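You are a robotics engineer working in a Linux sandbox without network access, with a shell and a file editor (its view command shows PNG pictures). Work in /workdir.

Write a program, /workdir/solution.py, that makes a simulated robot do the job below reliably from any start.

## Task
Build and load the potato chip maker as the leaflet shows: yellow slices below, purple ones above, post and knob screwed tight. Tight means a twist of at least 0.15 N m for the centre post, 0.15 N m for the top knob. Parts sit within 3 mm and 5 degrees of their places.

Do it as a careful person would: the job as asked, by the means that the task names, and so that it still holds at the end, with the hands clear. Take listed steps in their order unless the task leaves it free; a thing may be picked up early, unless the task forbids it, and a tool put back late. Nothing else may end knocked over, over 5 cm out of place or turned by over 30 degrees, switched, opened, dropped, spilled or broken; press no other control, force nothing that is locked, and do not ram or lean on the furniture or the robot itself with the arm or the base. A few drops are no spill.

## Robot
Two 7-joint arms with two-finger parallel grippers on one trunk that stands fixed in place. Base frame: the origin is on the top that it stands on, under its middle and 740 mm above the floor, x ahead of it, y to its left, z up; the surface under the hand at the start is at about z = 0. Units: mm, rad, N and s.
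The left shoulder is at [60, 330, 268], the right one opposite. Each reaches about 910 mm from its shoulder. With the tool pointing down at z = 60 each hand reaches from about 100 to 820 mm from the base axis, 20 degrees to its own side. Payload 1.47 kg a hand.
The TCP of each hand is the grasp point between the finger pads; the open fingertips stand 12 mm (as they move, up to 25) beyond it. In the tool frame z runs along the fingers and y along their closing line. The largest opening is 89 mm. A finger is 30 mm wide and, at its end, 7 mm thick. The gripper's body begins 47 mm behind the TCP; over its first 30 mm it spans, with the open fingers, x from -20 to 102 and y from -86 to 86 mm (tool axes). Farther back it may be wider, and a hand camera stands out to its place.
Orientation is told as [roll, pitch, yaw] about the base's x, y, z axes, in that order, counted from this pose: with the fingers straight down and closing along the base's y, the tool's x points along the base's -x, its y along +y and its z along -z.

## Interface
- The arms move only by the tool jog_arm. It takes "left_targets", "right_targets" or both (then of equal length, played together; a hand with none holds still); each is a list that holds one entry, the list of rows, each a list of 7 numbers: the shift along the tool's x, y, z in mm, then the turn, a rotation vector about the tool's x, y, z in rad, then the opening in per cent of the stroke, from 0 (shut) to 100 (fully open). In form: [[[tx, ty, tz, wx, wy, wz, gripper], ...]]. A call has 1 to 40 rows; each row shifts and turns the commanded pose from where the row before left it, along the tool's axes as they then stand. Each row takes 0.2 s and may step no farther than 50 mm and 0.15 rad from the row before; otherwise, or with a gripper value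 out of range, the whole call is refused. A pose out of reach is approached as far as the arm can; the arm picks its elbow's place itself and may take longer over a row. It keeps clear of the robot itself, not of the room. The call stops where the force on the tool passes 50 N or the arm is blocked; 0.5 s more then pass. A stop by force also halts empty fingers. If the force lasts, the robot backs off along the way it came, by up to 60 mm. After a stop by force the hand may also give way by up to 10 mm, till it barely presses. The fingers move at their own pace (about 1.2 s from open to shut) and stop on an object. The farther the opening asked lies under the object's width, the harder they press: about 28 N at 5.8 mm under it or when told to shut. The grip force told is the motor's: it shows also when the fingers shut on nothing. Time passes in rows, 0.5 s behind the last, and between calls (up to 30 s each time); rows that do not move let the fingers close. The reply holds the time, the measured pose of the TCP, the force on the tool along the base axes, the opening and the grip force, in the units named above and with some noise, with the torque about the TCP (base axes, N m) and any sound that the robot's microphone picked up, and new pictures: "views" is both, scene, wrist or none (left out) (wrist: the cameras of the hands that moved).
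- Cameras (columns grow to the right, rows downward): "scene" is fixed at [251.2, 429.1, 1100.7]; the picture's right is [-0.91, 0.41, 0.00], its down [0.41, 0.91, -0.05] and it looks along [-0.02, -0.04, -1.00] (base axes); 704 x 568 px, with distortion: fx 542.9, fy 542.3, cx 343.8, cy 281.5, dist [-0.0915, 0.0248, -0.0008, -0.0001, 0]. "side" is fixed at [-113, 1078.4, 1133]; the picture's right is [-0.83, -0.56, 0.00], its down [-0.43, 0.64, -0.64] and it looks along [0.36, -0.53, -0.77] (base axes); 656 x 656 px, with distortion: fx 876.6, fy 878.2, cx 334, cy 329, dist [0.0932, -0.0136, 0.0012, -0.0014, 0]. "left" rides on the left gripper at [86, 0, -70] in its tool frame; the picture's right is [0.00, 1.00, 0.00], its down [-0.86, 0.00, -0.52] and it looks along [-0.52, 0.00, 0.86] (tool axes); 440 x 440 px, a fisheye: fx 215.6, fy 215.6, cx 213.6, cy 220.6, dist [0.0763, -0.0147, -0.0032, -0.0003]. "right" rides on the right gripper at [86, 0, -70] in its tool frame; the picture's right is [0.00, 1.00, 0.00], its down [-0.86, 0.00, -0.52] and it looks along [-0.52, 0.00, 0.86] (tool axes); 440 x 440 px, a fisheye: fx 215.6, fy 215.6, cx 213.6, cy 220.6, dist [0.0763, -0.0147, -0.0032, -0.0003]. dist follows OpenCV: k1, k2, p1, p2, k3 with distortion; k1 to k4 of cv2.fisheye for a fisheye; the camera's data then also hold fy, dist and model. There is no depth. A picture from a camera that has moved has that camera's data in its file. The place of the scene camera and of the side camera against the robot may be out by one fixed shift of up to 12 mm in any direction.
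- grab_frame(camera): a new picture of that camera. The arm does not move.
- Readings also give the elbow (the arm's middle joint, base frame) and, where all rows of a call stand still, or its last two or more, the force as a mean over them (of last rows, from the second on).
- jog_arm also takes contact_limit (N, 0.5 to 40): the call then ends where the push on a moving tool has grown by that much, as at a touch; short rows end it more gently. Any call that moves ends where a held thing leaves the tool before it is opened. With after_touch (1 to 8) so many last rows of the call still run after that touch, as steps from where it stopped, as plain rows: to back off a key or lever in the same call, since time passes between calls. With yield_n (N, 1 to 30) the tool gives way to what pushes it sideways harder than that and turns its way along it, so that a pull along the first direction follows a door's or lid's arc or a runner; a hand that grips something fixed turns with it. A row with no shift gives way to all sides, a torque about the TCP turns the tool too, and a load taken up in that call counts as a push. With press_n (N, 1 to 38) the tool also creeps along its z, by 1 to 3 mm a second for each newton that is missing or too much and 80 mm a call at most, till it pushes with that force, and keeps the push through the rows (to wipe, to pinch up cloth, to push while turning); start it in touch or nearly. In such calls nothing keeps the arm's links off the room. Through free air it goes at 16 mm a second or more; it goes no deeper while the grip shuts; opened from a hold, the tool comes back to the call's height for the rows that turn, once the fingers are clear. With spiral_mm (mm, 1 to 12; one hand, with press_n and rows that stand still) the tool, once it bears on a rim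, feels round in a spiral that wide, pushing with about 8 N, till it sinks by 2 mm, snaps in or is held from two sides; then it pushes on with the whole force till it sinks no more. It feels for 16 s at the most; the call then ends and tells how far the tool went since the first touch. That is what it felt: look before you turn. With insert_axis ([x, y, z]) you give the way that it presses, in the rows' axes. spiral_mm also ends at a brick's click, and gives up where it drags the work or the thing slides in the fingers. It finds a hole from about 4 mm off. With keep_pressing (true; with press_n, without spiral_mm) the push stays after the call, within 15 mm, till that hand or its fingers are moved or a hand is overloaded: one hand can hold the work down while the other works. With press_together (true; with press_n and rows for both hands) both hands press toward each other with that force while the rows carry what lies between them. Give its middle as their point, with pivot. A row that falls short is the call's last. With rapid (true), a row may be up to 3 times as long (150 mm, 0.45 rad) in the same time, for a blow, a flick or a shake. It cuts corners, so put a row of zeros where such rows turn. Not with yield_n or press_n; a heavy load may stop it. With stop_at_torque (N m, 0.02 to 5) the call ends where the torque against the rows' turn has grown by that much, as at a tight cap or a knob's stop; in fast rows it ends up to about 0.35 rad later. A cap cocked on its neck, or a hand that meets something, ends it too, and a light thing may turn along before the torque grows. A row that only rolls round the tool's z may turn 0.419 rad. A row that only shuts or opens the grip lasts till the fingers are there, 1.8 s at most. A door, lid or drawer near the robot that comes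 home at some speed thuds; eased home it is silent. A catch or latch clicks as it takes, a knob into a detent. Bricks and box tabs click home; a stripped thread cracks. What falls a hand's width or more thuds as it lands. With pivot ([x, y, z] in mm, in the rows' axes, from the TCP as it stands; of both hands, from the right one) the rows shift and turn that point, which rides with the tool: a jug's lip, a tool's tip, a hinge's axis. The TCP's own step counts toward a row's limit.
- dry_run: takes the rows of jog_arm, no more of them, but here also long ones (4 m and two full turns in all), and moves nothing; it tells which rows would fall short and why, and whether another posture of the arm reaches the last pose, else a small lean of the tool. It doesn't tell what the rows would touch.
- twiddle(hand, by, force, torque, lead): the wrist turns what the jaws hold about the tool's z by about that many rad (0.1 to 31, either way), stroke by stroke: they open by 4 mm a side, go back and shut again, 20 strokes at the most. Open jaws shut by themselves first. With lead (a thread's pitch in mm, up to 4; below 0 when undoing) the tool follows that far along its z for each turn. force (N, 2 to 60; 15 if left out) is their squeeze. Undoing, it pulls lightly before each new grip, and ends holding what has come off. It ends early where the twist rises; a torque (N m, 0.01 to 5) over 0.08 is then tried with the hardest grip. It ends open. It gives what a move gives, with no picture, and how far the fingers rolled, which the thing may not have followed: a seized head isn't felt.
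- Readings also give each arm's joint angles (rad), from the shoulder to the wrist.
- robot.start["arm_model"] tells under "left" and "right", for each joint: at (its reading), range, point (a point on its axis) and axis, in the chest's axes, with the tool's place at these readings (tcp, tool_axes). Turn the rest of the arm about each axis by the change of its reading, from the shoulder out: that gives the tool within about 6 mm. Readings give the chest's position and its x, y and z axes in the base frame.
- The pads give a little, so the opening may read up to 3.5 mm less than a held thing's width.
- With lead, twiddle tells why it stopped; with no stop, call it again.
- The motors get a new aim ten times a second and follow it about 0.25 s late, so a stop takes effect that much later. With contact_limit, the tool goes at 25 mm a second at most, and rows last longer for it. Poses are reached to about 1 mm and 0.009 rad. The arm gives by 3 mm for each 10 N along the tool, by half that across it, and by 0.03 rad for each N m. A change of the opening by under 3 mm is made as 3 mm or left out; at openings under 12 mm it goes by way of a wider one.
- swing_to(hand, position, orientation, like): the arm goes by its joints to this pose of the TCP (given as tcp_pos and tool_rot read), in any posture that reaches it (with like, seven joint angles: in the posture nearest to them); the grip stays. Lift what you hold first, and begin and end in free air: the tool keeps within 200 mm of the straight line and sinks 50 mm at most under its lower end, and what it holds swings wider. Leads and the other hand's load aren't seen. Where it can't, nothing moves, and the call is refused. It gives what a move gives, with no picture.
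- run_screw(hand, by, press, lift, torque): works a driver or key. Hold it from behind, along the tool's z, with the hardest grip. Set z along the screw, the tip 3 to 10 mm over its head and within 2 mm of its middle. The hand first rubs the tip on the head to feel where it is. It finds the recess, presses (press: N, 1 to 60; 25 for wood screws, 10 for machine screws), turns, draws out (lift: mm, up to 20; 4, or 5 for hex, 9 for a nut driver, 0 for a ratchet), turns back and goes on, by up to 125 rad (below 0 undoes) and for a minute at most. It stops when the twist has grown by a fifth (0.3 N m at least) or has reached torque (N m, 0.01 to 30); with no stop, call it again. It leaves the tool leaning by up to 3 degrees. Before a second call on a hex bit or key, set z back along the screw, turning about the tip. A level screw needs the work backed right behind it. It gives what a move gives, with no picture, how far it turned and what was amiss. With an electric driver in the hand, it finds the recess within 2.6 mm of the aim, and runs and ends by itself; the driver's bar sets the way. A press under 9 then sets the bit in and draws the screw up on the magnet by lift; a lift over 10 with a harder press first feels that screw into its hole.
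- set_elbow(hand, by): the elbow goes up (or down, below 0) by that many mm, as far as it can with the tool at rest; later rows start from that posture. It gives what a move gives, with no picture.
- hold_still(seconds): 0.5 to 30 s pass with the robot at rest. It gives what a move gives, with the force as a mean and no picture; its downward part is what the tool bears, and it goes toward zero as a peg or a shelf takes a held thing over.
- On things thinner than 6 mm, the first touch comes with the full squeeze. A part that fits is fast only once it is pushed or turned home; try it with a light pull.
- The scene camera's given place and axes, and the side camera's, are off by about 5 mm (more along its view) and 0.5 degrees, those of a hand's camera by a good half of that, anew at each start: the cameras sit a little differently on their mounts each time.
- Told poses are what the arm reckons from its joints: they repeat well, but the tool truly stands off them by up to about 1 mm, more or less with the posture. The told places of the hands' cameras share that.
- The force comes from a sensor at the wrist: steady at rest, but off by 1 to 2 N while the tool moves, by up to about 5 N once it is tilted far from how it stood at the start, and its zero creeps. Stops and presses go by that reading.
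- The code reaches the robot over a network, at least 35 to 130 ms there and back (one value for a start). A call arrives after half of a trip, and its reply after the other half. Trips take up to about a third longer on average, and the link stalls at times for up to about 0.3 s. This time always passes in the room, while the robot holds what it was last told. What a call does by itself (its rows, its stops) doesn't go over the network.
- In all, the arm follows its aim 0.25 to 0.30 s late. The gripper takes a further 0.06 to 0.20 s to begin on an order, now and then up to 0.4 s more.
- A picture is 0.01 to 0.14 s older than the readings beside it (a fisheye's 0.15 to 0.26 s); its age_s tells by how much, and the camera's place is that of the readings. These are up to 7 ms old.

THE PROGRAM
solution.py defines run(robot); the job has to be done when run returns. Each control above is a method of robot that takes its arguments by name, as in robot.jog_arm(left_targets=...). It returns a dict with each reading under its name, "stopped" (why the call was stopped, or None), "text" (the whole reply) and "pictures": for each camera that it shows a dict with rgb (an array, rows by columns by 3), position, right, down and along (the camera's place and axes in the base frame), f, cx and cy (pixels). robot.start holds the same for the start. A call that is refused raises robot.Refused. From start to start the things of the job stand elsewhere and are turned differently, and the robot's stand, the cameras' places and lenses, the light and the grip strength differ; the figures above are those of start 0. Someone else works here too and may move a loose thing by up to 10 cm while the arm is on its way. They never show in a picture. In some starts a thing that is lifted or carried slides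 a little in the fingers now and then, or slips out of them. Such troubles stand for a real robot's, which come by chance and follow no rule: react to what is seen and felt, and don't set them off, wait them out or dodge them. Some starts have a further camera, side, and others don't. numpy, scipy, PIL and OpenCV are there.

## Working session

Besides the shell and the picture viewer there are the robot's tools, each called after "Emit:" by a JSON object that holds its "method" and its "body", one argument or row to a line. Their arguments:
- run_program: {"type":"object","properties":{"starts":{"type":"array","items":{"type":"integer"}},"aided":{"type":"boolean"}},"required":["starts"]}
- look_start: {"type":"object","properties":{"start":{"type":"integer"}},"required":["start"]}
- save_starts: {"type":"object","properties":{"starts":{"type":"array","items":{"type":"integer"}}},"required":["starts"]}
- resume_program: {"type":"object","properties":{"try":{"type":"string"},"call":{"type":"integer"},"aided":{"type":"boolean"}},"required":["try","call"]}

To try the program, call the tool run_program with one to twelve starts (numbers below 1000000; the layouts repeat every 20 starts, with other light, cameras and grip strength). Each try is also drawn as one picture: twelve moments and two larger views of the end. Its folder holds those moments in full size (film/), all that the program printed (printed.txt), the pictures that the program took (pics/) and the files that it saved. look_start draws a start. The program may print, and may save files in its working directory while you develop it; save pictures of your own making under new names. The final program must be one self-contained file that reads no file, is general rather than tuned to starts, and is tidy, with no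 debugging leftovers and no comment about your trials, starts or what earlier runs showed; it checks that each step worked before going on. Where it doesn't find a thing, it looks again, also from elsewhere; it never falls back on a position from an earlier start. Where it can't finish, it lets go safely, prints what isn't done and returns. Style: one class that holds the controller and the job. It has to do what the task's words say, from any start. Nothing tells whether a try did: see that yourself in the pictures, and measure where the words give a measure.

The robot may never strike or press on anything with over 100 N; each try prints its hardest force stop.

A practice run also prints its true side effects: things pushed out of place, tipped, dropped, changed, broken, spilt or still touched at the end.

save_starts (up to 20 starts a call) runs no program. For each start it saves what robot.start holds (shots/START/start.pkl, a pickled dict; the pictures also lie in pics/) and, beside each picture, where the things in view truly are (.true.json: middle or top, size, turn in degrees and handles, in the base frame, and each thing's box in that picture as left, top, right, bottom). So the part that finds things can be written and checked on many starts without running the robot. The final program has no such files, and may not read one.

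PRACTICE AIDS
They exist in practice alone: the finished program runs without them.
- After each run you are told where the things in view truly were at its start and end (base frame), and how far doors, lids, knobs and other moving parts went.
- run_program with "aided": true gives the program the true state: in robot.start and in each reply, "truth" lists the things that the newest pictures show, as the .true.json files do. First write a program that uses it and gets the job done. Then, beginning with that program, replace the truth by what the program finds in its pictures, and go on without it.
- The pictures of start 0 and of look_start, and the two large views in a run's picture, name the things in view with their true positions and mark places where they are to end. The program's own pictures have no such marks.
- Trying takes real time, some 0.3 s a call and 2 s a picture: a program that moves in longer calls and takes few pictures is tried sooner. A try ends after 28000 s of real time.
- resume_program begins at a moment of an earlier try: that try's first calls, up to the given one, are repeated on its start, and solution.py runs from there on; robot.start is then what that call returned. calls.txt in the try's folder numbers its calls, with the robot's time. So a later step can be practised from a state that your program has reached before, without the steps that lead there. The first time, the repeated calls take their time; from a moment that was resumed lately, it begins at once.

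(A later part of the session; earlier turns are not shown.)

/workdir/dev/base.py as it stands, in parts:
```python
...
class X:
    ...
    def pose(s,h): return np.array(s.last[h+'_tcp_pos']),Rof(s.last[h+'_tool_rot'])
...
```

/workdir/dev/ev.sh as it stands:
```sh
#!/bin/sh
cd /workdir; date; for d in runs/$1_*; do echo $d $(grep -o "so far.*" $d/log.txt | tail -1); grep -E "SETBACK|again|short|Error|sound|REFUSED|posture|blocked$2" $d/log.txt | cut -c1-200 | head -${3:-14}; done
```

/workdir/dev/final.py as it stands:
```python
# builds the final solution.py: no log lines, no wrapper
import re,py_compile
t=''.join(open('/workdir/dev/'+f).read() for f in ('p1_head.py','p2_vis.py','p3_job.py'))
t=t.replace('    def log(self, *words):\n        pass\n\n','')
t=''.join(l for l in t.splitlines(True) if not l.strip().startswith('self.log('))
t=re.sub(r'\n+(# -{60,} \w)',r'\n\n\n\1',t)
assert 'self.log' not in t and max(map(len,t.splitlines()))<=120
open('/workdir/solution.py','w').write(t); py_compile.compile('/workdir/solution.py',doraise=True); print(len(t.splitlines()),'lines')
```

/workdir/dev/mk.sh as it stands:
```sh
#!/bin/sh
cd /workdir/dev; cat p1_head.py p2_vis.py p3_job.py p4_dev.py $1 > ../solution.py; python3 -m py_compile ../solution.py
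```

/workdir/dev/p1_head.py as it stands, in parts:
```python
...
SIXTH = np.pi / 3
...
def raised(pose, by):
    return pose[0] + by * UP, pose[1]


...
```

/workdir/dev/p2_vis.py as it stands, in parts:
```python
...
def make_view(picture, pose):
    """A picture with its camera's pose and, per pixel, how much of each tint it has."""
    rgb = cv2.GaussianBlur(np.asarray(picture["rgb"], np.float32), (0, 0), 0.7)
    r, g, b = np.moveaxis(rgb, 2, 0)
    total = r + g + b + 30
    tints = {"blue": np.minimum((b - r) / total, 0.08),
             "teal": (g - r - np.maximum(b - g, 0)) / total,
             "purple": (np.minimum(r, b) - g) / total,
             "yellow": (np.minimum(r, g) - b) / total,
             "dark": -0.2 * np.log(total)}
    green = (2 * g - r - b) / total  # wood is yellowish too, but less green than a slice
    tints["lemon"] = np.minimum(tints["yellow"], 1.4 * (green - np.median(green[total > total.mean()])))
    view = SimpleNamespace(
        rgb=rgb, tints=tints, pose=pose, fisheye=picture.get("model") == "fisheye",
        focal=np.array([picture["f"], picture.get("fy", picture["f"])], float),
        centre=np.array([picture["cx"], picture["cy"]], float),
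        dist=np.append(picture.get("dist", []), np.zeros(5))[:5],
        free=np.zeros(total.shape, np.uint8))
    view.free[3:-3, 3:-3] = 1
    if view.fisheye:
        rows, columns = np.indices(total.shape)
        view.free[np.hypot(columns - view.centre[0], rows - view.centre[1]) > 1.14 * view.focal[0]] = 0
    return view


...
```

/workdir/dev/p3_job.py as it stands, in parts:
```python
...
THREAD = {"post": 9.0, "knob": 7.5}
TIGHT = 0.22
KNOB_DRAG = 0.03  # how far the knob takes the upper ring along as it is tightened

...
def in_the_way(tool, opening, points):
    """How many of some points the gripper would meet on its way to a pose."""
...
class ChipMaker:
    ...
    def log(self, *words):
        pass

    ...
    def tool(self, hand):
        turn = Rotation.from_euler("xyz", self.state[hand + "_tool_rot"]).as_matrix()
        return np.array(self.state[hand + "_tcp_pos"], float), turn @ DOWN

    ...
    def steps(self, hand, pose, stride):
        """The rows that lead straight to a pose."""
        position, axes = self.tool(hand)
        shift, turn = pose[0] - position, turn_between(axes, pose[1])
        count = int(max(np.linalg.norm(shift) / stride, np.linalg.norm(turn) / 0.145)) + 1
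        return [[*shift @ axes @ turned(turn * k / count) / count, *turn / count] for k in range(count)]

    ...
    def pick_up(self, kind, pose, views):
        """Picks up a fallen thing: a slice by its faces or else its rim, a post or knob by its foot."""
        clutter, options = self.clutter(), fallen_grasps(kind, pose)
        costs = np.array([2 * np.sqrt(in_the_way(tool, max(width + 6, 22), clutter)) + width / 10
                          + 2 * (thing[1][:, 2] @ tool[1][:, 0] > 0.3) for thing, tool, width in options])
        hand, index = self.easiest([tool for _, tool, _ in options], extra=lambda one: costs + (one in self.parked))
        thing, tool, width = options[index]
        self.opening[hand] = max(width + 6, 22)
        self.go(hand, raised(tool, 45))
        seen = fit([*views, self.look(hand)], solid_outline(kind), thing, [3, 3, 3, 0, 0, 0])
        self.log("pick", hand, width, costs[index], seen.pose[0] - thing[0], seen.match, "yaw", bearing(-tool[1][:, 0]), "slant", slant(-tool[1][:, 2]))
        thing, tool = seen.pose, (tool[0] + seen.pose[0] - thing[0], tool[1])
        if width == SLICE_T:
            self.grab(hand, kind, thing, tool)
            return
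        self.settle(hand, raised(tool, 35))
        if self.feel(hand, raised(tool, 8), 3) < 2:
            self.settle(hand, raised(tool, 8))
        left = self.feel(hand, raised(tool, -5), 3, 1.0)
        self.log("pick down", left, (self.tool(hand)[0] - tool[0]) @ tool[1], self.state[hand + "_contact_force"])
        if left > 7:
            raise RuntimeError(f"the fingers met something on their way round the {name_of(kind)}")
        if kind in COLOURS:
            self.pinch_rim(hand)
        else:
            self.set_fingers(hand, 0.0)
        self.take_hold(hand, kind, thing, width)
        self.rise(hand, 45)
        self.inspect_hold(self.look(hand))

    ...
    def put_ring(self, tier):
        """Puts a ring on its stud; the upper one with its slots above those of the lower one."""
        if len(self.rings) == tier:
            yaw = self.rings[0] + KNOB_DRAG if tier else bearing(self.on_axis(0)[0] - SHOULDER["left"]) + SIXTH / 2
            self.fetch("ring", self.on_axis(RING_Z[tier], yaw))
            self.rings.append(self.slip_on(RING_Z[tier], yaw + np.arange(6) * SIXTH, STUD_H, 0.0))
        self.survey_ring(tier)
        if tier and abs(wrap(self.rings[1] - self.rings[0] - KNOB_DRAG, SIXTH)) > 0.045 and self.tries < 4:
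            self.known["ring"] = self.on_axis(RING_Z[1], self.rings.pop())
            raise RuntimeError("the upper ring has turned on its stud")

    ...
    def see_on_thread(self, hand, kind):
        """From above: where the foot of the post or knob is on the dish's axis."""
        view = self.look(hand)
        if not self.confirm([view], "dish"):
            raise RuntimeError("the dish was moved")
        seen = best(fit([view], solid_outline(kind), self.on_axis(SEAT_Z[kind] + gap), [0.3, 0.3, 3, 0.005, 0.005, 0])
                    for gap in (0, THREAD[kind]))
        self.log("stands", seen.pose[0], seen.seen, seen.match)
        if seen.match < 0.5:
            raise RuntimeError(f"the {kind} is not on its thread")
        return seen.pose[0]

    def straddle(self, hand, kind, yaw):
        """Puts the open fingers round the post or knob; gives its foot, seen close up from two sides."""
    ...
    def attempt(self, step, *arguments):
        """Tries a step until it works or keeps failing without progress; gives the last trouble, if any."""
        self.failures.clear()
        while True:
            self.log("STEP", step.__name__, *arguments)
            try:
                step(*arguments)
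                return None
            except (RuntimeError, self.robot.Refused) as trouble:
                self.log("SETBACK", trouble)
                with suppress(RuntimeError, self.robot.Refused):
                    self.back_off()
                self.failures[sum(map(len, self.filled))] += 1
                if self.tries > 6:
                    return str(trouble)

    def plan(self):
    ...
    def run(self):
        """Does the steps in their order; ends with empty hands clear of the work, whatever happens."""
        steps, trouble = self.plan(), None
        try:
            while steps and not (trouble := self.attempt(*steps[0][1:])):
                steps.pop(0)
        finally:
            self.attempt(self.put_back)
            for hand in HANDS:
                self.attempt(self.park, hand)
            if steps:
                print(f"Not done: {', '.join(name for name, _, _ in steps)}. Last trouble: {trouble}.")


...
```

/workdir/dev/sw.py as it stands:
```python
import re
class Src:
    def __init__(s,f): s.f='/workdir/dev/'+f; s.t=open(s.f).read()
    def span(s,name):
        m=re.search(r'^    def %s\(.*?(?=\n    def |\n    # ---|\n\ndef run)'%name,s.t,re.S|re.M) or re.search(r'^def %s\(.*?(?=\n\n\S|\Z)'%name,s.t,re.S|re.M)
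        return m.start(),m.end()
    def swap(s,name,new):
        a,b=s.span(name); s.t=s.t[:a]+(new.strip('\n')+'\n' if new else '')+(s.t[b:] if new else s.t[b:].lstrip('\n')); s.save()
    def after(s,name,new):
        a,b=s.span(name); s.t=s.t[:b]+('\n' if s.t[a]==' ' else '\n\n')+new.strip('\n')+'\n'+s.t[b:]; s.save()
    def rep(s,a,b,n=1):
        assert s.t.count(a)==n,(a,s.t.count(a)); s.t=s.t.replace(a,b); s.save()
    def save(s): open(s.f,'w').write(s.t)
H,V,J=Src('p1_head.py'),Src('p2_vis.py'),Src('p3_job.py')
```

Emit:
{"method": "run_program", "body": {
  "starts": [76,71,80,82,87,85],
  "aided": true
}}

```text
start 76: the program ran to its end; ended at 691 s after 428 calls; force stops 0; side effects: none; picture: runs/030_start76/film.png
truly, at the start (base frame, mm): drip dish middle [285.0, 307.0, 21.0], turned -11.0 degrees; slotted ring middle [167.0, -130.0, 13.0], turned -88.0 degrees; yellow potato slice middle [179.0, 522.0, 28.0], turned -81.0 degrees; yellow potato slice middle [222.0, 529.0, 28.0], turned -81.0 degrees; yellow potato slice middle [265.0, 536.0, 28.0], turned -81.0 degrees; yellow potato slice middle [309.0, 543.0, 28.0], turned -81.0 degrees; yellow potato slice middle [352.0, 550.0, 28.0], turned -81.0 degrees; yellow potato slice middle [396.0, 557.0, 28.0], turned -81.0 degrees; slotted ring middle [315.0, -36.0, 13.0], turned -88.0 degrees; purple potato slice middle [166.0, 601.0, 28.0], turned -81.0 degrees; purple potato slice middle [209.0, 608.0, 28.0], turned -81.0 degrees; purple potato slice middle [253.0, 615.0, 28.0], turned -81.0 degrees; purple potato slice middle [296.0, 622.0, 28.0], turned -81.0 degrees; purple potato slice middle [340.0, 629.0, 28.0], turned -81.0 degrees; purple potato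 slice middle [383.0, 636.0, 28.0], turned -81.0 degrees; centre post middle [334.0, -165.0, 49.0], turned 92.0 degrees
truly, at the end (base frame, mm): drip dish middle [285.0, 307.0, 21.0], turned -11.0 degrees; slotted ring middle [286.0, 307.0, 19.0], turned 24.0 degrees; yellow potato slice middle [332.0, 328.0, 35.0], turned -156.0 degrees; yellow potato slice middle [327.0, 277.0, 35.0], turned 144.0 degrees; yellow potato slice middle [292.0, 357.0, 35.0], turned -96.0 degrees; yellow potato slice middle [280.0, 256.0, 35.0], turned 83.0 degrees; yellow potato slice middle [244.0, 338.0, 35.0], turned 143.0 degrees; yellow potato slice middle [238.0, 287.0, 35.0], turned -156.0 degrees; slotted ring middle [285.0, 308.0, 95.0], turned -35.0 degrees; purple potato slice middle [166.0, 602.0, 28.0], turned -81.0 degrees; purple potato slice middle [209.0, 608.0, 28.0], turned -81.0 degrees; purple potato slice middle [253.0, 615.0, 28.0], turned -81.0 degrees; purple potato slice middle [296.0, 622.0, 28.0], turned -81.0 degrees; purple potato slice middle [339.0, 629.0, 28.0], turned -81.0 degrees; purple potato slice middle [383.0, 636.0, 28.0], turned -81.0 degrees; centre post middle [285.0, 307.0, 73.0], turned 36.0 degrees
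Not done: screwing the top knob tight, loading the purple slices. Last trouble: the place is out of reach.

start 71: the program ran to its end; ended at 520 s after 309 calls; force stops 0; side effects: none; picture: runs/030_start71/film.png
truly, at the start (base frame, mm): drip dish middle [340.0, 137.0, 21.0], turned 78.0 degrees; slotted ring middle [234.0, -412.0, 13.0], turned -87.0 degrees; yellow potato slice middle [226.0, 325.0, 28.0], turned -88.0 degrees; yellow potato slice middle [270.0, 326.0, 28.0], turned -88.0 degrees; yellow potato slice middle [313.0, 328.0, 28.0], turned -88.0 degrees; yellow potato slice middle [357.0, 329.0, 28.0], turned -88.0 degrees; yellow potato slice middle [401.0, 331.0, 28.0], turned -88.0 degrees; yellow potato slice middle [445.0, 332.0, 28.0], turned -88.0 degrees; slotted ring middle [380.0, -316.0, 13.0], turned -87.0 degrees; purple potato slice middle [223.0, 405.0, 28.0], turned -88.0 degrees; purple potato slice middle [267.0, 406.0, 28.0], turned -88.0 degrees; purple potato slice middle [311.0, 407.0, 28.0], turned -88.0 degrees; purple potato slice middle [355.0, 409.0, 28.0], turned -88.0 degrees; purple potato slice middle [399.0, 410.0, 28.0], turned -88.0 degrees; purple potato slice middle [443.0, 412.0, 28.0], turned -88.0 degrees; centre post middle [401.0, -445.0, 49.0], turned 93.0 degrees
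truly, at the end (base frame, mm): drip dish middle [340.0, 137.0, 21.0], turned 78.0 degrees; slotted ring middle [341.0, 138.0, 19.0], turned -5.0 degrees; yellow potato slice middle [391.0, 135.0, 35.0], turned 175.0 degrees; yellow potato slice middle [362.0, 93.0, 35.0], turned -65.0 degrees; yellow potato slice middle [369.0, 179.0, 35.0], turned 55.0 degrees; yellow potato slice middle [313.0, 98.0, 35.0], turned -125.0 degrees; yellow potato slice middle [320.0, 184.0, 35.0], turned -65.0 degrees; yellow potato slice middle [291.0, 143.0, 35.0], turned -5.0 degrees; slotted ring middle [380.0, -315.0, 13.0], turned -87.0 degrees; purple potato slice middle [223.0, 405.0, 28.0], turned -88.0 degrees; purple potato slice middle [267.0, 406.0, 28.0], turned -88.0 degrees; purple potato slice middle [311.0, 407.0, 28.0], turned -88.0 degrees; purple potato slice middle [355.0, 409.0, 28.0], turned -88.0 degrees; purple potato slice middle [399.0, 410.0, 28.0], turned -88.0 degrees; purple potato slice middle [443.0, 412.0, 28.0], turned -88.0 degrees; centre post middle [432.0, -375.0, 20.0], turned 45.0 degrees
Not done: screwing the centre post tight, checking the yellow slices, putting the upper ring on, screwing the top knob tight, loading the purple slices. Last trouble: the fingers met something on their way round the post.

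start 80: the program ran to its end; ended at 499 s after 322 calls; force stops 0; side effects: none; picture: runs/030_start80/film.png
truly, at the start (base frame, mm): drip dish middle [322.0, 311.0, 21.0], turned 58.0 degrees; slotted ring middle [239.0, -54.0, 13.0], turned -89.0 degrees; yellow potato slice middle [214.0, 578.0, 28.0], turned -93.0 degrees; yellow potato slice middle [258.0, 576.0, 28.0], turned -93.0 degrees; yellow potato slice middle [302.0, 574.0, 28.0], turned -93.0 degrees; yellow potato slice middle [345.0, 571.0, 28.0], turned -93.0 degrees; yellow potato slice middle [389.0, 569.0, 28.0], turned -93.0 degrees; yellow potato slice middle [433.0, 567.0, 28.0], turned -93.0 degrees; slotted ring middle [389.0, 37.0, 13.0], turned -89.0 degrees; purple potato slice middle [218.0, 658.0, 28.0], turned -93.0 degrees; purple potato slice middle [262.0, 656.0, 28.0], turned -93.0 degrees; purple potato slice middle [306.0, 654.0, 28.0], turned -93.0 degrees; purple potato slice middle [350.0, 651.0, 28.0], turned -93.0 degrees; purple potato slice middle [394.0, 649.0, 28.0], turned -93.0 degrees; purple potato slice middle [438.0, 646.0, 28.0], turned -93.0 degrees; centre post middle [405.0, -93.0, 49.0], turned 91.0 degrees
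truly, at the end (base frame, mm): drip dish middle [322.0, 311.0, 21.0], turned 58.0 degrees; slotted ring middle [323.0, 311.0, 19.0], turned -34.0 degrees; yellow potato slice middle [368.0, 334.0, 35.0], turned -154.0 degrees; yellow potato slice middle [365.0, 283.0, 35.0], turned 146.0 degrees; yellow potato slice middle [319.0, 260.0, 35.0], turned 86.0 degrees; yellow potato slice middle [327.0, 362.0, 35.0], turned -94.0 degrees; yellow potato slice middle [280.0, 289.0, 35.0], turned -154.0 degrees; yellow potato slice middle [283.0, 339.0, 35.0], turned 146.0 degrees; slotted ring middle [388.0, 36.0, 13.0], turned -89.0 degrees; purple potato slice middle [218.0, 658.0, 28.0], turned -93.0 degrees; purple potato slice middle [262.0, 656.0, 28.0], turned -93.0 degrees; purple potato slice middle [306.0, 654.0, 28.0], turned -93.0 degrees; purple potato slice middle [350.0, 651.0, 28.0], turned -93.0 degrees; purple potato slice middle [394.0, 649.0, 28.0], turned -93.0 degrees; purple potato slice middle [438.0, 646.0, 28.0], turned -93.0 degrees; centre post middle [370.0, 76.0, 22.0], turned 3.0 degrees
Not done: screwing the centre post tight, checking the yellow slices, putting the upper ring on, screwing the top knob tight, loading the purple slices. Last trouble: the fingers met something on their way round the post.

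start 82: the program ran to its end; ended at 1063 s after 737 calls; force stops 0; side effects: none; picture: runs/030_start82/film.png
truly, at the start (base frame, mm): drip dish middle [326.0, -33.0, 21.0], turned -166.0 degrees; slotted ring middle [243.0, -446.0, 13.0], turned -79.0 degrees; yellow potato slice middle [217.0, 249.0, 28.0], turned -85.0 degrees; yellow potato slice middle [261.0, 252.0, 28.0], turned -85.0 degrees; yellow potato slice middle [305.0, 256.0, 28.0], turned -85.0 degrees; yellow potato slice middle [349.0, 260.0, 28.0], turned -85.0 degrees; yellow potato slice middle [393.0, 263.0, 28.0], turned -85.0 degrees; yellow potato slice middle [436.0, 267.0, 28.0], turned -85.0 degrees; slotted ring middle [373.0, -328.0, 13.0], turned -79.0 degrees; purple potato slice middle [210.0, 328.0, 28.0], turned -85.0 degrees; purple potato slice middle [254.0, 332.0, 28.0], turned -85.0 degrees; purple potato slice middle [298.0, 336.0, 28.0], turned -85.0 degrees; purple potato slice middle [342.0, 339.0, 28.0], turned -85.0 degrees; purple potato slice middle [386.0, 343.0, 28.0], turned -85.0 degrees; purple potato slice middle [430.0, 347.0, 28.0], turned -85.0 degrees; centre post middle [413.0, -453.0, 49.0], turned 101.0 degrees
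truly, at the end (base frame, mm): drip dish middle [328.0, -33.0, 21.0], turned -164.0 degrees; slotted ring middle [328.0, -32.0, 19.0], turned -21.0 degrees; yellow potato slice middle [334.0, -80.0, 35.0], turned -81.0 degrees; yellow potato slice middle [374.0, -53.0, 35.0], turned -21.0 degrees; yellow potato slice middle [290.0, -65.0, 35.0], turned 38.0 degrees; yellow potato slice middle [368.0, -3.0, 35.0], turned 38.0 degrees; yellow potato slice middle [281.0, -17.0, 35.0], turned -21.0 degrees; yellow potato slice middle [320.0, 16.0, 35.0], turned -80.0 degrees; slotted ring middle [328.0, -33.0, 95.0], turned -26.0 degrees; purple potato slice middle [210.0, 328.0, 28.0], turned -85.0 degrees; purple potato slice middle [254.0, 332.0, 28.0], turned -85.0 degrees; purple potato slice middle [298.0, 336.0, 28.0], turned -85.0 degrees; purple potato slice middle [342.0, 339.0, 28.0], turned -85.0 degrees; purple potato slice middle [386.0, 343.0, 28.0], turned -85.0 degrees; purple potato slice middle [430.0, 347.0, 28.0], turned -85.0 degrees; centre post middle [328.0, -33.0, 72.0], turned -123.0 degrees
Not done: screwing the top knob tight, loading the purple slices. Last trouble: the knob is not on its thread.

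start 87: the program ran to its end; ended at 1099 s after 682 calls; force stops 0; side effects: none; picture: runs/030_start87/film.png
truly, at the start (base frame, mm): drip dish middle [338.0, -75.0, 21.0], turned -14.0 degrees; slotted ring middle [259.0, -514.0, 13.0], turned -85.0 degrees; yellow potato slice middle [215.0, 209.0, 28.0], turned -83.0 degrees; yellow potato slice middle [259.0, 215.0, 28.0], turned -83.0 degrees; yellow potato slice middle [302.0, 220.0, 28.0], turned -83.0 degrees; yellow potato slice middle [346.0, 226.0, 28.0], turned -83.0 degrees; yellow potato slice middle [390.0, 231.0, 28.0], turned -83.0 degrees; yellow potato slice middle [433.0, 236.0, 28.0], turned -83.0 degrees; slotted ring middle [401.0, -411.0, 13.0], turned -85.0 degrees; purple potato slice middle [205.0, 289.0, 28.0], turned -83.0 degrees; purple potato slice middle [249.0, 294.0, 28.0], turned -83.0 degrees; purple potato slice middle [292.0, 299.0, 28.0], turned -83.0 degrees; purple potato slice middle [336.0, 305.0, 28.0], turned -83.0 degrees; purple potato slice middle [380.0, 310.0, 28.0], turned -83.0 degrees; purple potato slice middle [423.0, 316.0, 28.0], turned -83.0 degrees; centre post middle [427.0, -540.0, 49.0], turned 95.0 degrees
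truly, at the end (base frame, mm): drip dish middle [339.0, -77.0, 21.0], turned -14.0 degrees; slotted ring middle [339.0, -76.0, 19.0], turned 35.0 degrees; yellow potato slice middle [344.0, -128.0, 35.0], turned -85.0 degrees; yellow potato slice middle [383.0, -96.0, 35.0], turned -24.0 degrees; yellow potato slice middle [297.0, -106.0, 35.0], turned 36.0 degrees; yellow potato slice middle [378.0, -48.0, 35.0], turned 35.0 degrees; yellow potato slice middle [292.0, -55.0, 35.0], turned -25.0 degrees; yellow potato slice middle [334.0, -27.0, 35.0], turned -85.0 degrees; slotted ring middle [339.0, -77.0, 95.0], turned -30.0 degrees; purple potato slice middle [383.0, -102.0, 111.0], turned 151.0 degrees; purple potato slice middle [339.0, -128.0, 111.0], turned -90.0 degrees; purple potato slice middle [381.0, -52.0, 111.0], turned 30.0 degrees; purple potato slice middle [294.0, -103.0, 111.0], turned 30.0 degrees; purple potato slice middle [338.0, -28.0, 111.0], turned 91.0 degrees; purple potato slice middle [295.0, -52.0, 111.0], turned -29.0 degrees; centre post middle [339.0, -77.0, 72.0], turned -53.0 degrees

start 85: the program ran to its end; ended at 1044 s after 673 calls; force stops 0; side effects: none; picture: runs/030_start85/film.png
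truly, at the start (base frame, mm): drip dish middle [281.0, 147.0, 21.0], turned 54.0 degrees; slotted ring middle [234.0, -209.0, 13.0], turned -93.0 degrees; yellow potato slice middle [173.0, 512.0, 28.0], turned -98.0 degrees; yellow potato slice middle [217.0, 506.0, 28.0], turned -98.0 degrees; yellow potato slice middle [261.0, 500.0, 28.0], turned -98.0 degrees; yellow potato slice middle [304.0, 494.0, 28.0], turned -98.0 degrees; yellow potato slice middle [348.0, 488.0, 28.0], turned -98.0 degrees; yellow potato slice middle [391.0, 482.0, 28.0], turned -98.0 degrees; slotted ring middle [390.0, -128.0, 13.0], turned -93.0 degrees; purple potato slice middle [184.0, 591.0, 28.0], turned -98.0 degrees; purple potato slice middle [228.0, 585.0, 28.0], turned -98.0 degrees; purple potato slice middle [271.0, 579.0, 28.0], turned -98.0 degrees; purple potato slice middle [315.0, 573.0, 28.0], turned -98.0 degrees; purple potato slice middle [359.0, 567.0, 28.0], turned -98.0 degrees; purple potato slice middle [402.0, 561.0, 28.0], turned -98.0 degrees; centre post middle [397.0, -259.0, 49.0], turned 87.0 degrees
truly, at the end (base frame, mm): drip dish middle [280.0, 146.0, 21.0], turned 54.0 degrees; slotted ring middle [281.0, 146.0, 95.0], turned -69.0 degrees; yellow potato slice middle [300.0, 100.0, 35.0], turned 112.0 degrees; yellow potato slice middle [332.0, 138.0, 35.0], turned 172.0 degrees; yellow potato slice middle [250.0, 105.0, 35.0], turned 52.0 degrees; yellow potato slice middle [313.0, 185.0, 35.0], turned -128.0 degrees; yellow potato slice middle [233.0, 152.0, 35.0], turned 172.0 degrees; yellow potato slice middle [262.0, 191.0, 35.0], turned 112.0 degrees; slotted ring middle [281.0, 145.0, 19.0], turned -68.0 degrees; purple potato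 slice middle [299.0, 98.0, 111.0], turned 112.0 degrees; purple potato slice middle [331.0, 138.0, 111.0], turned 172.0 degrees; purple potato slice middle [313.0, 186.0, 111.0], turned -128.0 degrees; purple potato slice middle [233.0, 153.0, 111.0], turned 172.0 degrees; purple potato slice middle [263.0, 192.0, 111.0], turned 112.0 degrees; purple potato slice middle [250.0, 106.0, 111.0], turned 51.0 degrees; centre post middle [280.0, 146.0, 72.0], turned 138.0 degrees
```

```bash
cd /workdir/dev; ./ev.sh 030 "|stray|DROP|pick|meet" 200 | grep -v sound | sed 's/array//g;s/np.float32//g' | cut -c1-150 | awk '/^runs/{n=0} n++<24'
```

```text
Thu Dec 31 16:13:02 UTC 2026
runs/030_start71
[22 40.3] DROP ring 0.22 [ 259.16 -288.69  200.  ]
[24 45.3] SETBACK the ring slipped out of the fingers
[30 57.6] stray ring [ 263.4 -268.5    0. ] [(([ 259.7, -277.8,   27.6]), 10, 1.0, 0.85), (([ 380.8, -315.6,    3.7]), 1, 1.0, 0.78)]
[30 57.6] stray truth [261.0, -276.0, 37.0] 11 -78.0 [8.0, 65.0]
[202 323.2] DROP post 0.17 [ 390.24 -346.91  200.  ]
[204 327.8] SETBACK the post slipped out of the fingers
[210 339.2] stray post [ 387.1 -326.2    0. ] [(([ 399.1, -345.4,   18.6]), 91, 1.0, (0.91)), (([ 211.5, -283.3,   -0.3]), 2, 1.0, (0.5))]
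[210 339.2] stray truth [432.0, -375.0, 20.0] 91 45.0 [4.0, 37.0]
[213 346.0] pick right 26.6 2.66 [-0.02 -0.05  0.64] 0.83 yaw -0.72 slant 0.0
[216 350.9] pick down 9.56 [-0.51  0.39 -4.56] [0.2, -0.1, 0.5]
[216 350.9] SETBACK the fingers met something on their way round the post
[224 367.9] stray post [ 399.12 -341.07    0.  ] [(([ 398.8, -345.7,   19.1]), 91, 1.0, (0.9)), (([ 206.8, -283.5,  -28.3]), 6, 1.0, (0.56))]
[224 367.9] stray truth [432.0, -375.0, 20.0] 91 45.0 [4.0, 37.0]
[227 374.4] pick right 26.6 2.66 [0.07 0.14 0.97] 0.87 yaw -0.72 slant 0.0
[234 383.0] pick down 8.92 [-0.66  0.36 -3.92] [0.1, -0.3, 0.4]
[234 383.0] SETBACK the fingers met something on their way round the post
[242 399.7] stray post [ 398.76 -341.07    0.  ] [(([ 399.2, -345.7,   19.5]), 92, 1.0, (0.91)), (([ 210.8, -283.6,   -0.9]), 3, 1.0, (0.5))]
[242 399.7] stray truth [432.0, -375.0, 20.0] 91 45.0 [4.0, 37.0]
[245 405.8] pick right 26.6 2.66 [-0.    0.11  0.79] 0.88 yaw -0.72 slant 0.0
[253 415.3] pick down 8.7 [ 0.2   0.01 -3.7 ] [0.0, -0.2, 0.2]
[253 415.3] SETBACK the fingers met something on their way round the post
[261 432.0] stray post [ 399.22 -341.07    0.  ] [(([ 399. , -345.5,   19.8]), 91, 1.0, (0.89)), (([ 206.5, -282.9,  -28.4]), 7, 1.0, (0.56))]
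[261 432.0] stray truth [432.0, -375.0, 20.0] 91 45.0 [4.0, 37.0]
runs/030_start76
[15 28.7] DROP ring 0.31 [204.17   5.68 200.  ]
[17 33.5] SETBACK the ring slipped out of the fingers
[23 46.1] stray ring [260.   24.7   0. ] [(([207.3,  17.1,  27.1]), 9, 1.0, 0.83), (([314.8, -35.3,   5.4]), 0, 1.0, 0.76)]
[23 46.1] stray truth [208.0, 18.0, 34.0] 9 -91.0 [9.0, 60.0]
[165 252.9] SETBACK the yellow slice slipped out of the fingers
[210 315.5] DROP post 0.69 [302.02 159.12 200.  ]
[212 322.9] SETBACK the post slipped out of the fingers
[218 334.1] stray post [297.8 181.    0. ] [(([336.8,  98. ,  15.3]), 91, 1.0, (0.9)), (([379.6,  95.2,  15.5]), 91, 1.0, (0.53)), (([149.3,   0.1,   
[218 334.1] stray truth [381.0, 94.0, 14.0] 90 86.0 [-3.0, 30.0]
[221 344.0] pick left 26.6 2.66 [-0.1  -0.21 -0.31] 0.91 yaw -0.07 slant 0.0
[230 355.0] pick down 0.05 [-0.15 -0.05  4.95] [0.3, 0.3, -0.4]
[246 379.7] meet -0.79 [0.54 0.32 0.04] [-0.047, -0.525, -0.01, 2.407, 0.801, 1.395, 1.307] [0.702, -0.094, 0.127, 2.054, 0.838, 0.723, 1.89] 
[253] REFUSED swing_to it found no way there; nothing moved
[253 388.9] SETBACK it found no way there; nothing moved
[254] REFUSED swing_to it found no way there; nothing moved
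[254 388.9] SETBACK it found no way there; nothing moved
[380 596.1] DROP knob 0.09 [161.66  28.6  150.33]
[382 599.5] SETBACK the knob slipped out of the fingers
[389 612.5] stray knob [260.   42.8   0. ] [(([ 131.9, -185.7,   18.6]), 86, 0.65, (0.85)), (([ 136.5, -182.8,   23.6]), 97, 0.66, (0.81))]
[389 612.5] SETBACK the place is out of reach
[395 625.2] stray knob [ 260.   -171.77    0.  ] [(([ 131.7, -186.7,   18.6]), 90, 1.0, (0.81)), (([ 131.7, -186.5,   18.7]), 91, 1.0, (0.81))]
[396] REFUSED swing_to it found no way there; nothing moved
[396 625.2] SETBACK it found no way there; nothing moved
runs/030_start80
[15 28.2] DROP ring 0.61 [290.87 166.98 200.  ]
[17 34.6] SETBACK the ring slipped out of the fingers
[23 45.9] stray ring [294.2 187.2   0. ] [(([292.2, 176.5,  18.4]), 3, 1.0, 0.91), (([389.1,  35.9,   5.7]), 0, 0.92, 0.93)]
[23 45.9] stray truth [292.0, 177.0, 26.0] 4 -68.0 [11.0, 42.0]
[63 108.2] SETBACK the yellow slice slipped out of the fingers
[208 308.7] DROP post 0.52 [363.22 115.37 200.  ]
[210 314.5] SETBACK the post slipped out of the fingers
[216 325.8] stray post [359.2 136.4   0. ] [(([369.7, 119.5,  20. ]), 87, 1.0, (0.91)), (([224.2,  74.8,   3.8]), 4, 0.76, (0.56))]
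[216 325.8] stray truth [369.0, 76.0, 22.0] 88 3.0 [1.0, 42.0]
[219 332.1] pick left 26.6 2.66 [-0.03  0.03 -0.25] 0.89 yaw -1.57 slant 0.0
[225 339.5] pick down 8.66 [-0.08 -0.13 -3.66] [-0.5, 0.7, 0.9]
[225 339.5] SETBACK the fingers met something on their way round the post
[233 355.1] stray post [369.71 119.53   0.  ] [(([369.7, 119.4,  18.6]), 87, 1.0, (0.89)), (([222.8,  74.9,   4.1]), 14, 0.9, (0.62)), (([369.7,  78. 
[233 355.1] stray truth [369.0, 76.0, 22.0] 88 3.0 [1.0, 42.0]
[236 361.5] pick left 26.6 2.66 [ 0.03 -0.01  0.42] 0.87 yaw -1.57 slant 0.0
[243 369.6] pick down 9.79 [ 0.1   0.55 -4.79] [0.0, 0.6, 0.4]
[243 369.6] SETBACK the fingers met something on their way round the post
[251 384.9] stray post [369.66 119.4    0.  ] [(([369.8, 119.7,  19.6]), 88, 1.0, (0.89)), (([222.5,  74.7,   3.8]), 13, 0.91, (0.58)), (([369.8,  80.
[251 384.9] stray truth [370.0, 76.0, 22.0] 88 3.0 [1.0, 42.0]
[254 391.2] pick left 26.6 2.66 [ 0.1  -0.01  0.4 ] 0.88 yaw -1.57 slant 0.0
[260 399.2] pick down 8.77 [-0.34  0.33 -3.77] [-0.4, 0.8, 1.0]
[260 399.2] SETBACK the fingers met something on their way round the post
[268 415.1] stray post [369.85 119.74   0.  ] [(([369.6, 119.2,  19. ]), 87, 1.0, (0.9)), (([223.1,  74.8,   4.7]), 13, 1.0, (0.59)), (([360.1,  34.6,
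runs/030_start82
[25 42.8] DROP ring 0.54 [ 289.15 -221.03  200.  ]
[27 48.8] SETBACK the ring slipped out of the fingers
[33 59.7] stray ring [ 292.1 -199.2    0. ] [(([ 288.6, -211.6,    9.9]), 7, 1.0, 0.86), (([ 372.5, -328.4,    4. ]), 0, 0.93, 0.89)]
[33 59.7] stray truth [289.0, -211.0, 18.0] 7 -40.0 [-4.0, 40.0]
[149 238.2] SETBACK the yellow slice slipped out of the fingers
[216 335.2] DROP post 0.0 [ 411.89 -451.58  190.63]
[218 338.4] SETBACK the post slipped out of the fingers
[225 351.3] stray post [ 400.  -450.2    0. ] [(([ 402.8, -446.4,   17.6]), 91, 1.0, (0.86)), (([ 202.5, -319.5,    3.4]), 6, 1.0, (0.45)), (([ 369.7,
[225 351.3] stray truth [364.0, -425.0, 18.0] 90 61.0 [-1.0, 36.0]
[228 358.5] pick right 26.6 2.66 [-0.06  0.12  0.43] 0.94 yaw 2.64 slant 0.0
[232 365.6] pick down 0.49 [ 0.35 -0.22  4.51] [0.0, 0.1, 0.2]
[246 385.9] meet -0.79 [-0.05 -0.25  0.29] [0.723, 0.016, 0.176, 1.991, 0.829, 0.646, 1.911] [-0.384, -0.518, 0.138, 2.323, 0.824, 1.6, 1.211] 
[374 593.4] DROP knob 0.68 [ 290.95 -118.28  200.  ]
[376 599.4] SETBACK the knob slipped out of the fingers
[382 610.6] stray knob [298.9 -98.8   0. ] []
[388 624.0] stray knob [300.   -31.19   0.  ] []
[394 636.9] stray knob [ 300.   -191.19    0.  ] [(([306.6, -89.3,  29.2]), 101, 1.0, (0.7)), (([305.7, -88.7,  24.2]), 83, 1.0, (0.65))]
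[396 641.8] SETBACK stopped in row 3 (right hand): the held thing left the tool; the commanded pose is now the measured one
[405 657.5] stray knob [306.64 -89.26   0.  ] []
[411 670.9] stray knob [300.   -31.19   0.  ] []
[417 684.3] stray knob [ 300.   -191.19    0.  ] [(([ 298.1, -115.2,   24.9]), 84, 1.0, (0.72)), (([ 298.1, -115.2,   25. ]), 84, 1.0, (0.72))]
[425 701.8] pick left 27.6 2.76 [-0.03  0.05 -0.12] 0.64 yaw 1.27 slant 0.25
[431 710.1] pick down 4.49 [ 0.94 -0.53  0.29] [-0.5, -0.2, 0.6]
runs/030_start85
[15 28.1] DROP ring 0.02 [ 387.3  -122.76  127.67]
[17 31.2] SETBACK the ring slipped out of the fingers
[25 43.8] stray ring [ 385.4 -115.4    0. ] [(([ 386.3, -120.4,    5.6]), 1, 1.0, 0.81), (([ 234.5, -208.8,    5.8]), 0, 0.88, 0.84)]
[25 43.8] stray truth [387.0, -121.0, 13.0] 0 -89.0 [4.0, 22.0]
[193 283.2] DROP post 0.02 [ 393.02 -249.2   165.83]
[195 286.2] SETBACK the post slipped out of the fingers
[202 298.7] stray post [ 389.6 -234.6    0. ] [(([ 392.8, -246. ,    3.7]), 0, 1.0, (0.76)), (([209.1, -65.2, -16.1]), 29, 0.79, (0.71))]
[202 298.7] stray truth [393.0, -247.0, 49.0] 0 85.0 [4.0, 93.0]
[331 511.9] DROP knob 0.07 [231.78 -62.25 188.54]
[333 515.1] SETBACK the knob slipped out of the fingers
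[340 528.1] stray knob [260. -49.   0.] [(([232.2, -57.3,   3.2]), 0, 1.0, (0.86))]
[491 784.5] DROP purple 0.09 [390.3  529.26 193.06]
[493 787.7] SETBACK the purple slice slipped out of the fingers
[504 806.4] stray purple [384.8 515.1   0. ] [(([416.7, 524.1,  19.4]), 7, 1.0, (0.93))]
[504 806.4] stray truth [417.0, 524.0, 19.0] 90 -80.0 [18.0, 21.0]
[507 811.6] pick left 44.0 4.4 [-0.11 -0.02  0.41] 0.9 yaw -1.58 slant 0.0
[510 817.6] pick down 2.09 [0.18 0.69 2.91] [0.6, -0.4, 1.4]
[527 840.7] meet -0.8 [-0.14 -0.32  0.09] [-0.141, -0.51, -0.002, 2.421, 0.801, 1.438, 1.227] [0.808, -0.033, 0.072, 2.046, 0.857, 0.641, 0.307] 
[556 880.8] DROP purple 0.61 [300.6  338.02 200.  ]
[558 886.5] SETBACK the purple slice slipped out of the fingers
[568 903.4] stray purple [294.9 317.7   0. ] [(([298.3, 329.2,  22. ]), 89, 1.0, (0.66))]
[568 903.4] stray truth [299.0, 330.0, 22.0] 7 -152.0 [-3.0, 46.0]
[571 909.2] pick left 3.0 0.3 [-0.11  0.08 -0.31] 0.8 yaw -2.64 slant 0.02
runs/030_start87
[23 41.1] DROP ring 0.0 [ 259.5  -513.07  155.06]
[25 44.5] SETBACK the ring slipped out of the fingers
[32 57.1] stray ring [ 261.5 -514.7    0. ] [(([ 262.4, -514.1,    6.2]), 1, 1.0, 0.79), (([ 400.7, -411. ,    6.9]), 2, 0.88, 0.75)]
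[32 57.1] stray truth [263.0, -515.0, 13.0] 0 -81.0 [4.0, 22.0]
[203 308.7] DROP post 0.6 [ 373.19 -259.93  200.  ]
[205 315.3] SETBACK the post slipped out of the fingers
[211 326.6] stray post [ 369.3 -237.3    0. ] [(([ 381.1, -221.5,   14.7]), 80, 1.0, (0.88)), (([ 221.2, -392.3,  -21. ]), 20, 0.92, (0.66)), (([ 379.
[211 326.6] stray truth [377.0, -178.0, 21.0] 80 157.0 [-4.0, 45.0]
[214 335.3] pick right 26.6 2.66 [ 0.17 -0.1  -0.78] 0.85 yaw 1.67 slant 0.0
[222 345.2] pick down 0.5 [-0.22 -0.43  4.5 ] [-0.4, -0.5, 0.3]
[235 364.4] meet -0.7 [-0.3   0.35 -0.47] [0.817, 0.037, 0.087, 1.929, 0.654, 0.707, 2.068] [-0.305, -0.536, 0.129, 2.292, 0.744, 1.553, 1.29] 
[366 585.5] DROP knob 0.03 [ 239.67 -377.65  121.95]
[368 588.7] SETBACK the knob slipped out of the fingers
[376 601.4] stray knob [ 260.  -363.7    0. ] [(([ 236.8, -372.1,    5.7]), 1, 1.0, (0.83))]
[383 613.2] again knob [(([ 302.8, -402. ,    3. ]), 1.0, 0.95)]
[383 613.2] SETBACK the knob was moved
[528 863.9] DROP purple 0.32 [382.65 197.18 200.  ]
[530 868.2] SETBACK the purple slice slipped out of the fingers
[540 886.5] stray purple [376.1 177.7   0. ] [(([378.8, 192.9,  38.3]), 94, 1.0, (0.58))]
[540 886.5] stray truth [380.0, 193.0, 40.0] 8 -76.0 [15.0, 65.0]
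[543 894.1] pick left 3.0 0.3 [0.   0.08 0.  ] 0.7 yaw 1.82 slant 0.06
[569 928.7] DROP purple 0.22 [370.56 234.6  200.  ]
[571 932.4] SETBACK the purple slice slipped out of the fingers
```

```bash
cd /workdir/runs; f(){ awk -v a=$2 -v b=$3 '{n=substr($1,2)+0} n>=a && n<=b' $1/log.txt | grep -v "as much as was asked\|stray truth" | sed 's/array//g;s/np.float32//g'| cut -c1-160; }; f 030_start76 246 262; echo; f 030_start82 394 398;  f 030_start82 431 480 | head -30; cd ../dev; cat > drag.py <<'EOF'
import re,glob,sys
w=lambda a:(a+30)%60-30
for pat in sys.argv[1:]:
  o=[]
  for run in sorted(glob.glob(f'/workdir/runs/{pat}_*')):
    L=open(run+'/log.txt').read()
    if 'STEP load 1' not in L: continue
    f=lambda t,s:[float(x) for x in re.findall(r'see ring %d \[.*?\] (\S+)'%t,s)]
    a,b=L.split('STEP screw_on knob',1); b,c=b.split('STEP load 1',1); lo=f(0,a)[-1]
    o.append('%s: %.1f %.1f %.1f (%s)'%(run[-3:],w(f(1,a)[-1]-lo),w(f(1,b)[-1]-lo),w(f(1,c)[0]-lo),re.findall(r'stroke (\S+)',b)[-1]))
  print(' | '.join(o))
EOF
python3 drag.py 019 028 029 030
```

```text
[246 379.7] meet -0.79 [0.54 0.32 0.04] [-0.047, -0.525, -0.01, 2.407, 0.801, 1.395, 1.307] [0.702, -0.094, 0.127, 2.054, 0.838, 0.723, 1.89] 
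[247 381.3] width 26.3 20.2 [0.5, -0.1, -0.6]
[253] REFUSED swing_to it found no way there; nothing moved
[253 388.9] SETBACK it found no way there; nothing moved
[253 388.9] STEP screw_on post
[254] REFUSED swing_to it found no way there; nothing moved
[254 388.9] SETBACK it found no way there; nothing moved
[255 390.8] STEP screw_on post
[258 396.7] in hand post [-1.5 -0.2  1.5] [-0.3  3.   0. ] 0.67 0.93
[258 396.7] confirm dish [285.7 306.8   0.1] 0.0 0.77 0.85
[261 401.2] lower 12.19 0.6 [  0.07   0.02 -11.59]
[261 401.2] slip on 10.59 [  0.07   0.02 -10.59] [0.3, 0.1, -0.1]

[394 636.9] stray knob [ 300.   -191.19    0.  ] [(([306.6, -89.3,  29.2]), 101, 1.0, (0.7)), (([305.7, -88.7,  24.2]), 83, 1.0, (0.65))]
[396 641.8]   jog_arm {'stopped': 'stopped in row 3 (right hand): the held thing left the tool; the commanded pose is now the measured one'}
[396 641.8] SETBACK stopped in row 3 (right hand): the held thing left the tool; the commanded pose is now the measured one
[398 645.3] STEP screw_on knob
[431 710.1] pick down 4.49 [ 0.94 -0.53  0.29] [-0.5, -0.2, 0.6]
[432 711.7] width 27.9 28.0 [0.4, -0.1, 1.7]
[434 713.9] in hand knob [-2.9  0.   2.3] [ 0.  -2.6 -0. ] 0.77 0.47
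[437 718.9] in hand knob [ 9.5 -0.1  8.1] [0. 0. 0.] 0.51 0.47
[447 732.9] meet -0.86 [-0.22 -0.3   0.06] [-0.15, -0.506, -0.005, 2.436, 0.853, 1.447, 1.196] [0.806, -0.066, 0.051, 2.084, 0.963, 0.646, 1.77] 
[448 734.6] width 26.8 28.0 [0.0, 0.5, 0.7]
[456 747.0] in hand knob [7.2 0.1 7.4] [-0.1  4.6 -0. ] 0.68 0.57
[456 747.0] see ring 1 [327.4 -33.1  86.4] 34.2 0.69 0.97
[462 753.3] lower 17.72 0.3 [  1.43   0.59 -17.59]
[462 753.3] slip on 16.42 [  1.51   0.6  -16.6 ] [0.1, 0.2, 0.1]
[465 755.8] in hand knob [-2.6  0.1  5.9] [-0.  -2.7  0. ] 0.76 0.37
[465 755.8] see ring 1 [327.3 -33.3  86.3] 34.1 0.76 0.95
[468 759.8] lower 16.02 0.2 [ -0.61  -0.09 -15.82]
[468 759.8] slip on 14.82 [ -0.53  -0.08 -14.83] [-0.4, -0.2, 0.4]
[471 762.2] in hand knob [-2.7  0.   4.9] [-0.  -2.1  0. ] 0.74 0.43
[471 762.2] see ring 1 [327.4 -33.3  86.5] 34.0 0.76 0.93
[474 766.2] lower 14.32 0.0 [ -0.86  -0.12 -14.3 ]
[474 766.2] slip on 13.32 [ -0.78  -0.12 -13.3 ] [0.2, 0.4, 0.4]
[477 768.6] in hand knob [-2.6  0.1  4.3] [-0.  -1.6 -0. ] 0.73 0.44
[477 768.6] see ring 1 [327.5 -33.3  86.3] 34.0 0.76 0.93
[480 772.7] lower 14.82 0.1 [ -0.45   0.16 -14.73]
[480 772.7] slip on 13.72 [ -0.37   0.17 -13.74] [0.4, 0.3, 0.2]
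t51: 2.7 2.7 0.0 (0.03) | t53: 3.7 3.4 1.3 (0.03) | t54: 2.0 2.1 -0.7 (0.02) | t56: 8.8 8.9 7.7 (0.15) | t59: 2.5 2.7 0.0 (0.02) | t60: 2.6 2.7 -1.3 (0.04)
200: 2.5 2.6 1.2 (0.03) | 201: 2.9 3.1 0.7 (0.06) | 203: 2.6 2.9 0.8 (0.14) | 204: 2.7 3.6 2.2 (0.01) | 205: 2.7 2.5 -0.3 (0.04) | 206: 2.8 3.0 0.4 (0.13) | 207: 2.6 2.6 0.5 (0.02) | 208: 3.1 3.6 -0.7 (0.33) | 209: 10.2 10.5 7.3 (0.17)
210: 1.2 1.3 -0.1 (0.02) | 212: 1.2 1.2 -0.4 (0.23) | 213: 1.9 1.9 -0.6 (0.04) | 214: 1.8 1.0 -1.3 (0.01) | 215: 1.9 2.0 -2.3 (0.14) | 216: 1.9 2.0 -1.9 (0.02) | 217: 1.5 1.3 -2.3 (0.03) | 218: 1.4 1.3 -1.7 (0.04) | 219: 1.9 2.4 0.6 (0.03) | 221: 2.1 2.2 0.7 (0.06) | 222: 2.0 1.9 0.5 (0.02)
t85: 2.2 2.0 -0.6 (0.01) | t87: 1.3 1.1 -5.2 (0.01)
```

```bash
cd /workdir/dev; cat > _e.py <<'EOF'
from sw import *
J.rep('KNOB_DRAG = 0.03 ','KNOB_DRAG = 0.05 ')
J.rep('KNOB_DRAG, SIXTH)) > 0.045 and','KNOB_DRAG, SIXTH)) > 0.035 and')
J.rep('''        costs = np.array([2 * np.sqrt(in_the_way(tool, max(width + 6, 22), clutter)) + width / 10
                          + 2 * (thing[1][:, 2] @ tool[1][:, 0] > 0.3) for thing, tool, width in options])
''','''
        def cost(thing, tool, width):
            above, beside = (in_the_way(raised(tool, by), max(width + 6, 22), clutter) for by in (30, 0))
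            return np.inf if above else 2 * np.sqrt(beside) + width / 10 + 2 * (thing[1][:, 2] @ tool[1][:, 0] > 0.3)

        costs = np.array([cost(*option) for option in options])
''')
J.rep('        if left > 7:\n','        if left > 6 + self.tries:\n')
J.rep('''        if seen.match < 0.5:
            raise RuntimeError(f"the {kind} is not on its thread")''','''        if seen.match < 0.5:
            if self.tries > 1 and self.gaps[kind] == THREAD[kind]:
                del self.gaps[kind]
                self.lost[kind] = seen.pose[0]
            raise RuntimeError(f"the {kind} is not on its thread")''')
J.rep('''                self.log("SETBACK", trouble)
''','''                self.log("SETBACK", trouble)
                print(f"Setback: {trouble}.")
''')
J.rep('''. Last trouble: {trouble}.")''','''.")''')
J.rep('''        steps, trouble = self.plan(), None
        try:
            while steps and not (trouble := self.attempt(*steps[0][1:])):''','''        steps = self.plan()
        try:
            while steps and self.attempt(*steps[0][1:]):''')
J.rep('''; gives the last trouble, if any."""''','''; tells whether it worked."""''')
J.rep('''                step(*arguments)
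                return None''','''                step(*arguments)
                return True''')
J.rep('''                    return str(trouble)
''','''                    return False
''')
EOF
python3 _e.py; sed -i 's/if left > 6 + self.tries:/if left > max(7, 6 + self.tries):/' p3_job.py; python3 final.py && ./mk.sh
```

```text
1517 lines
```

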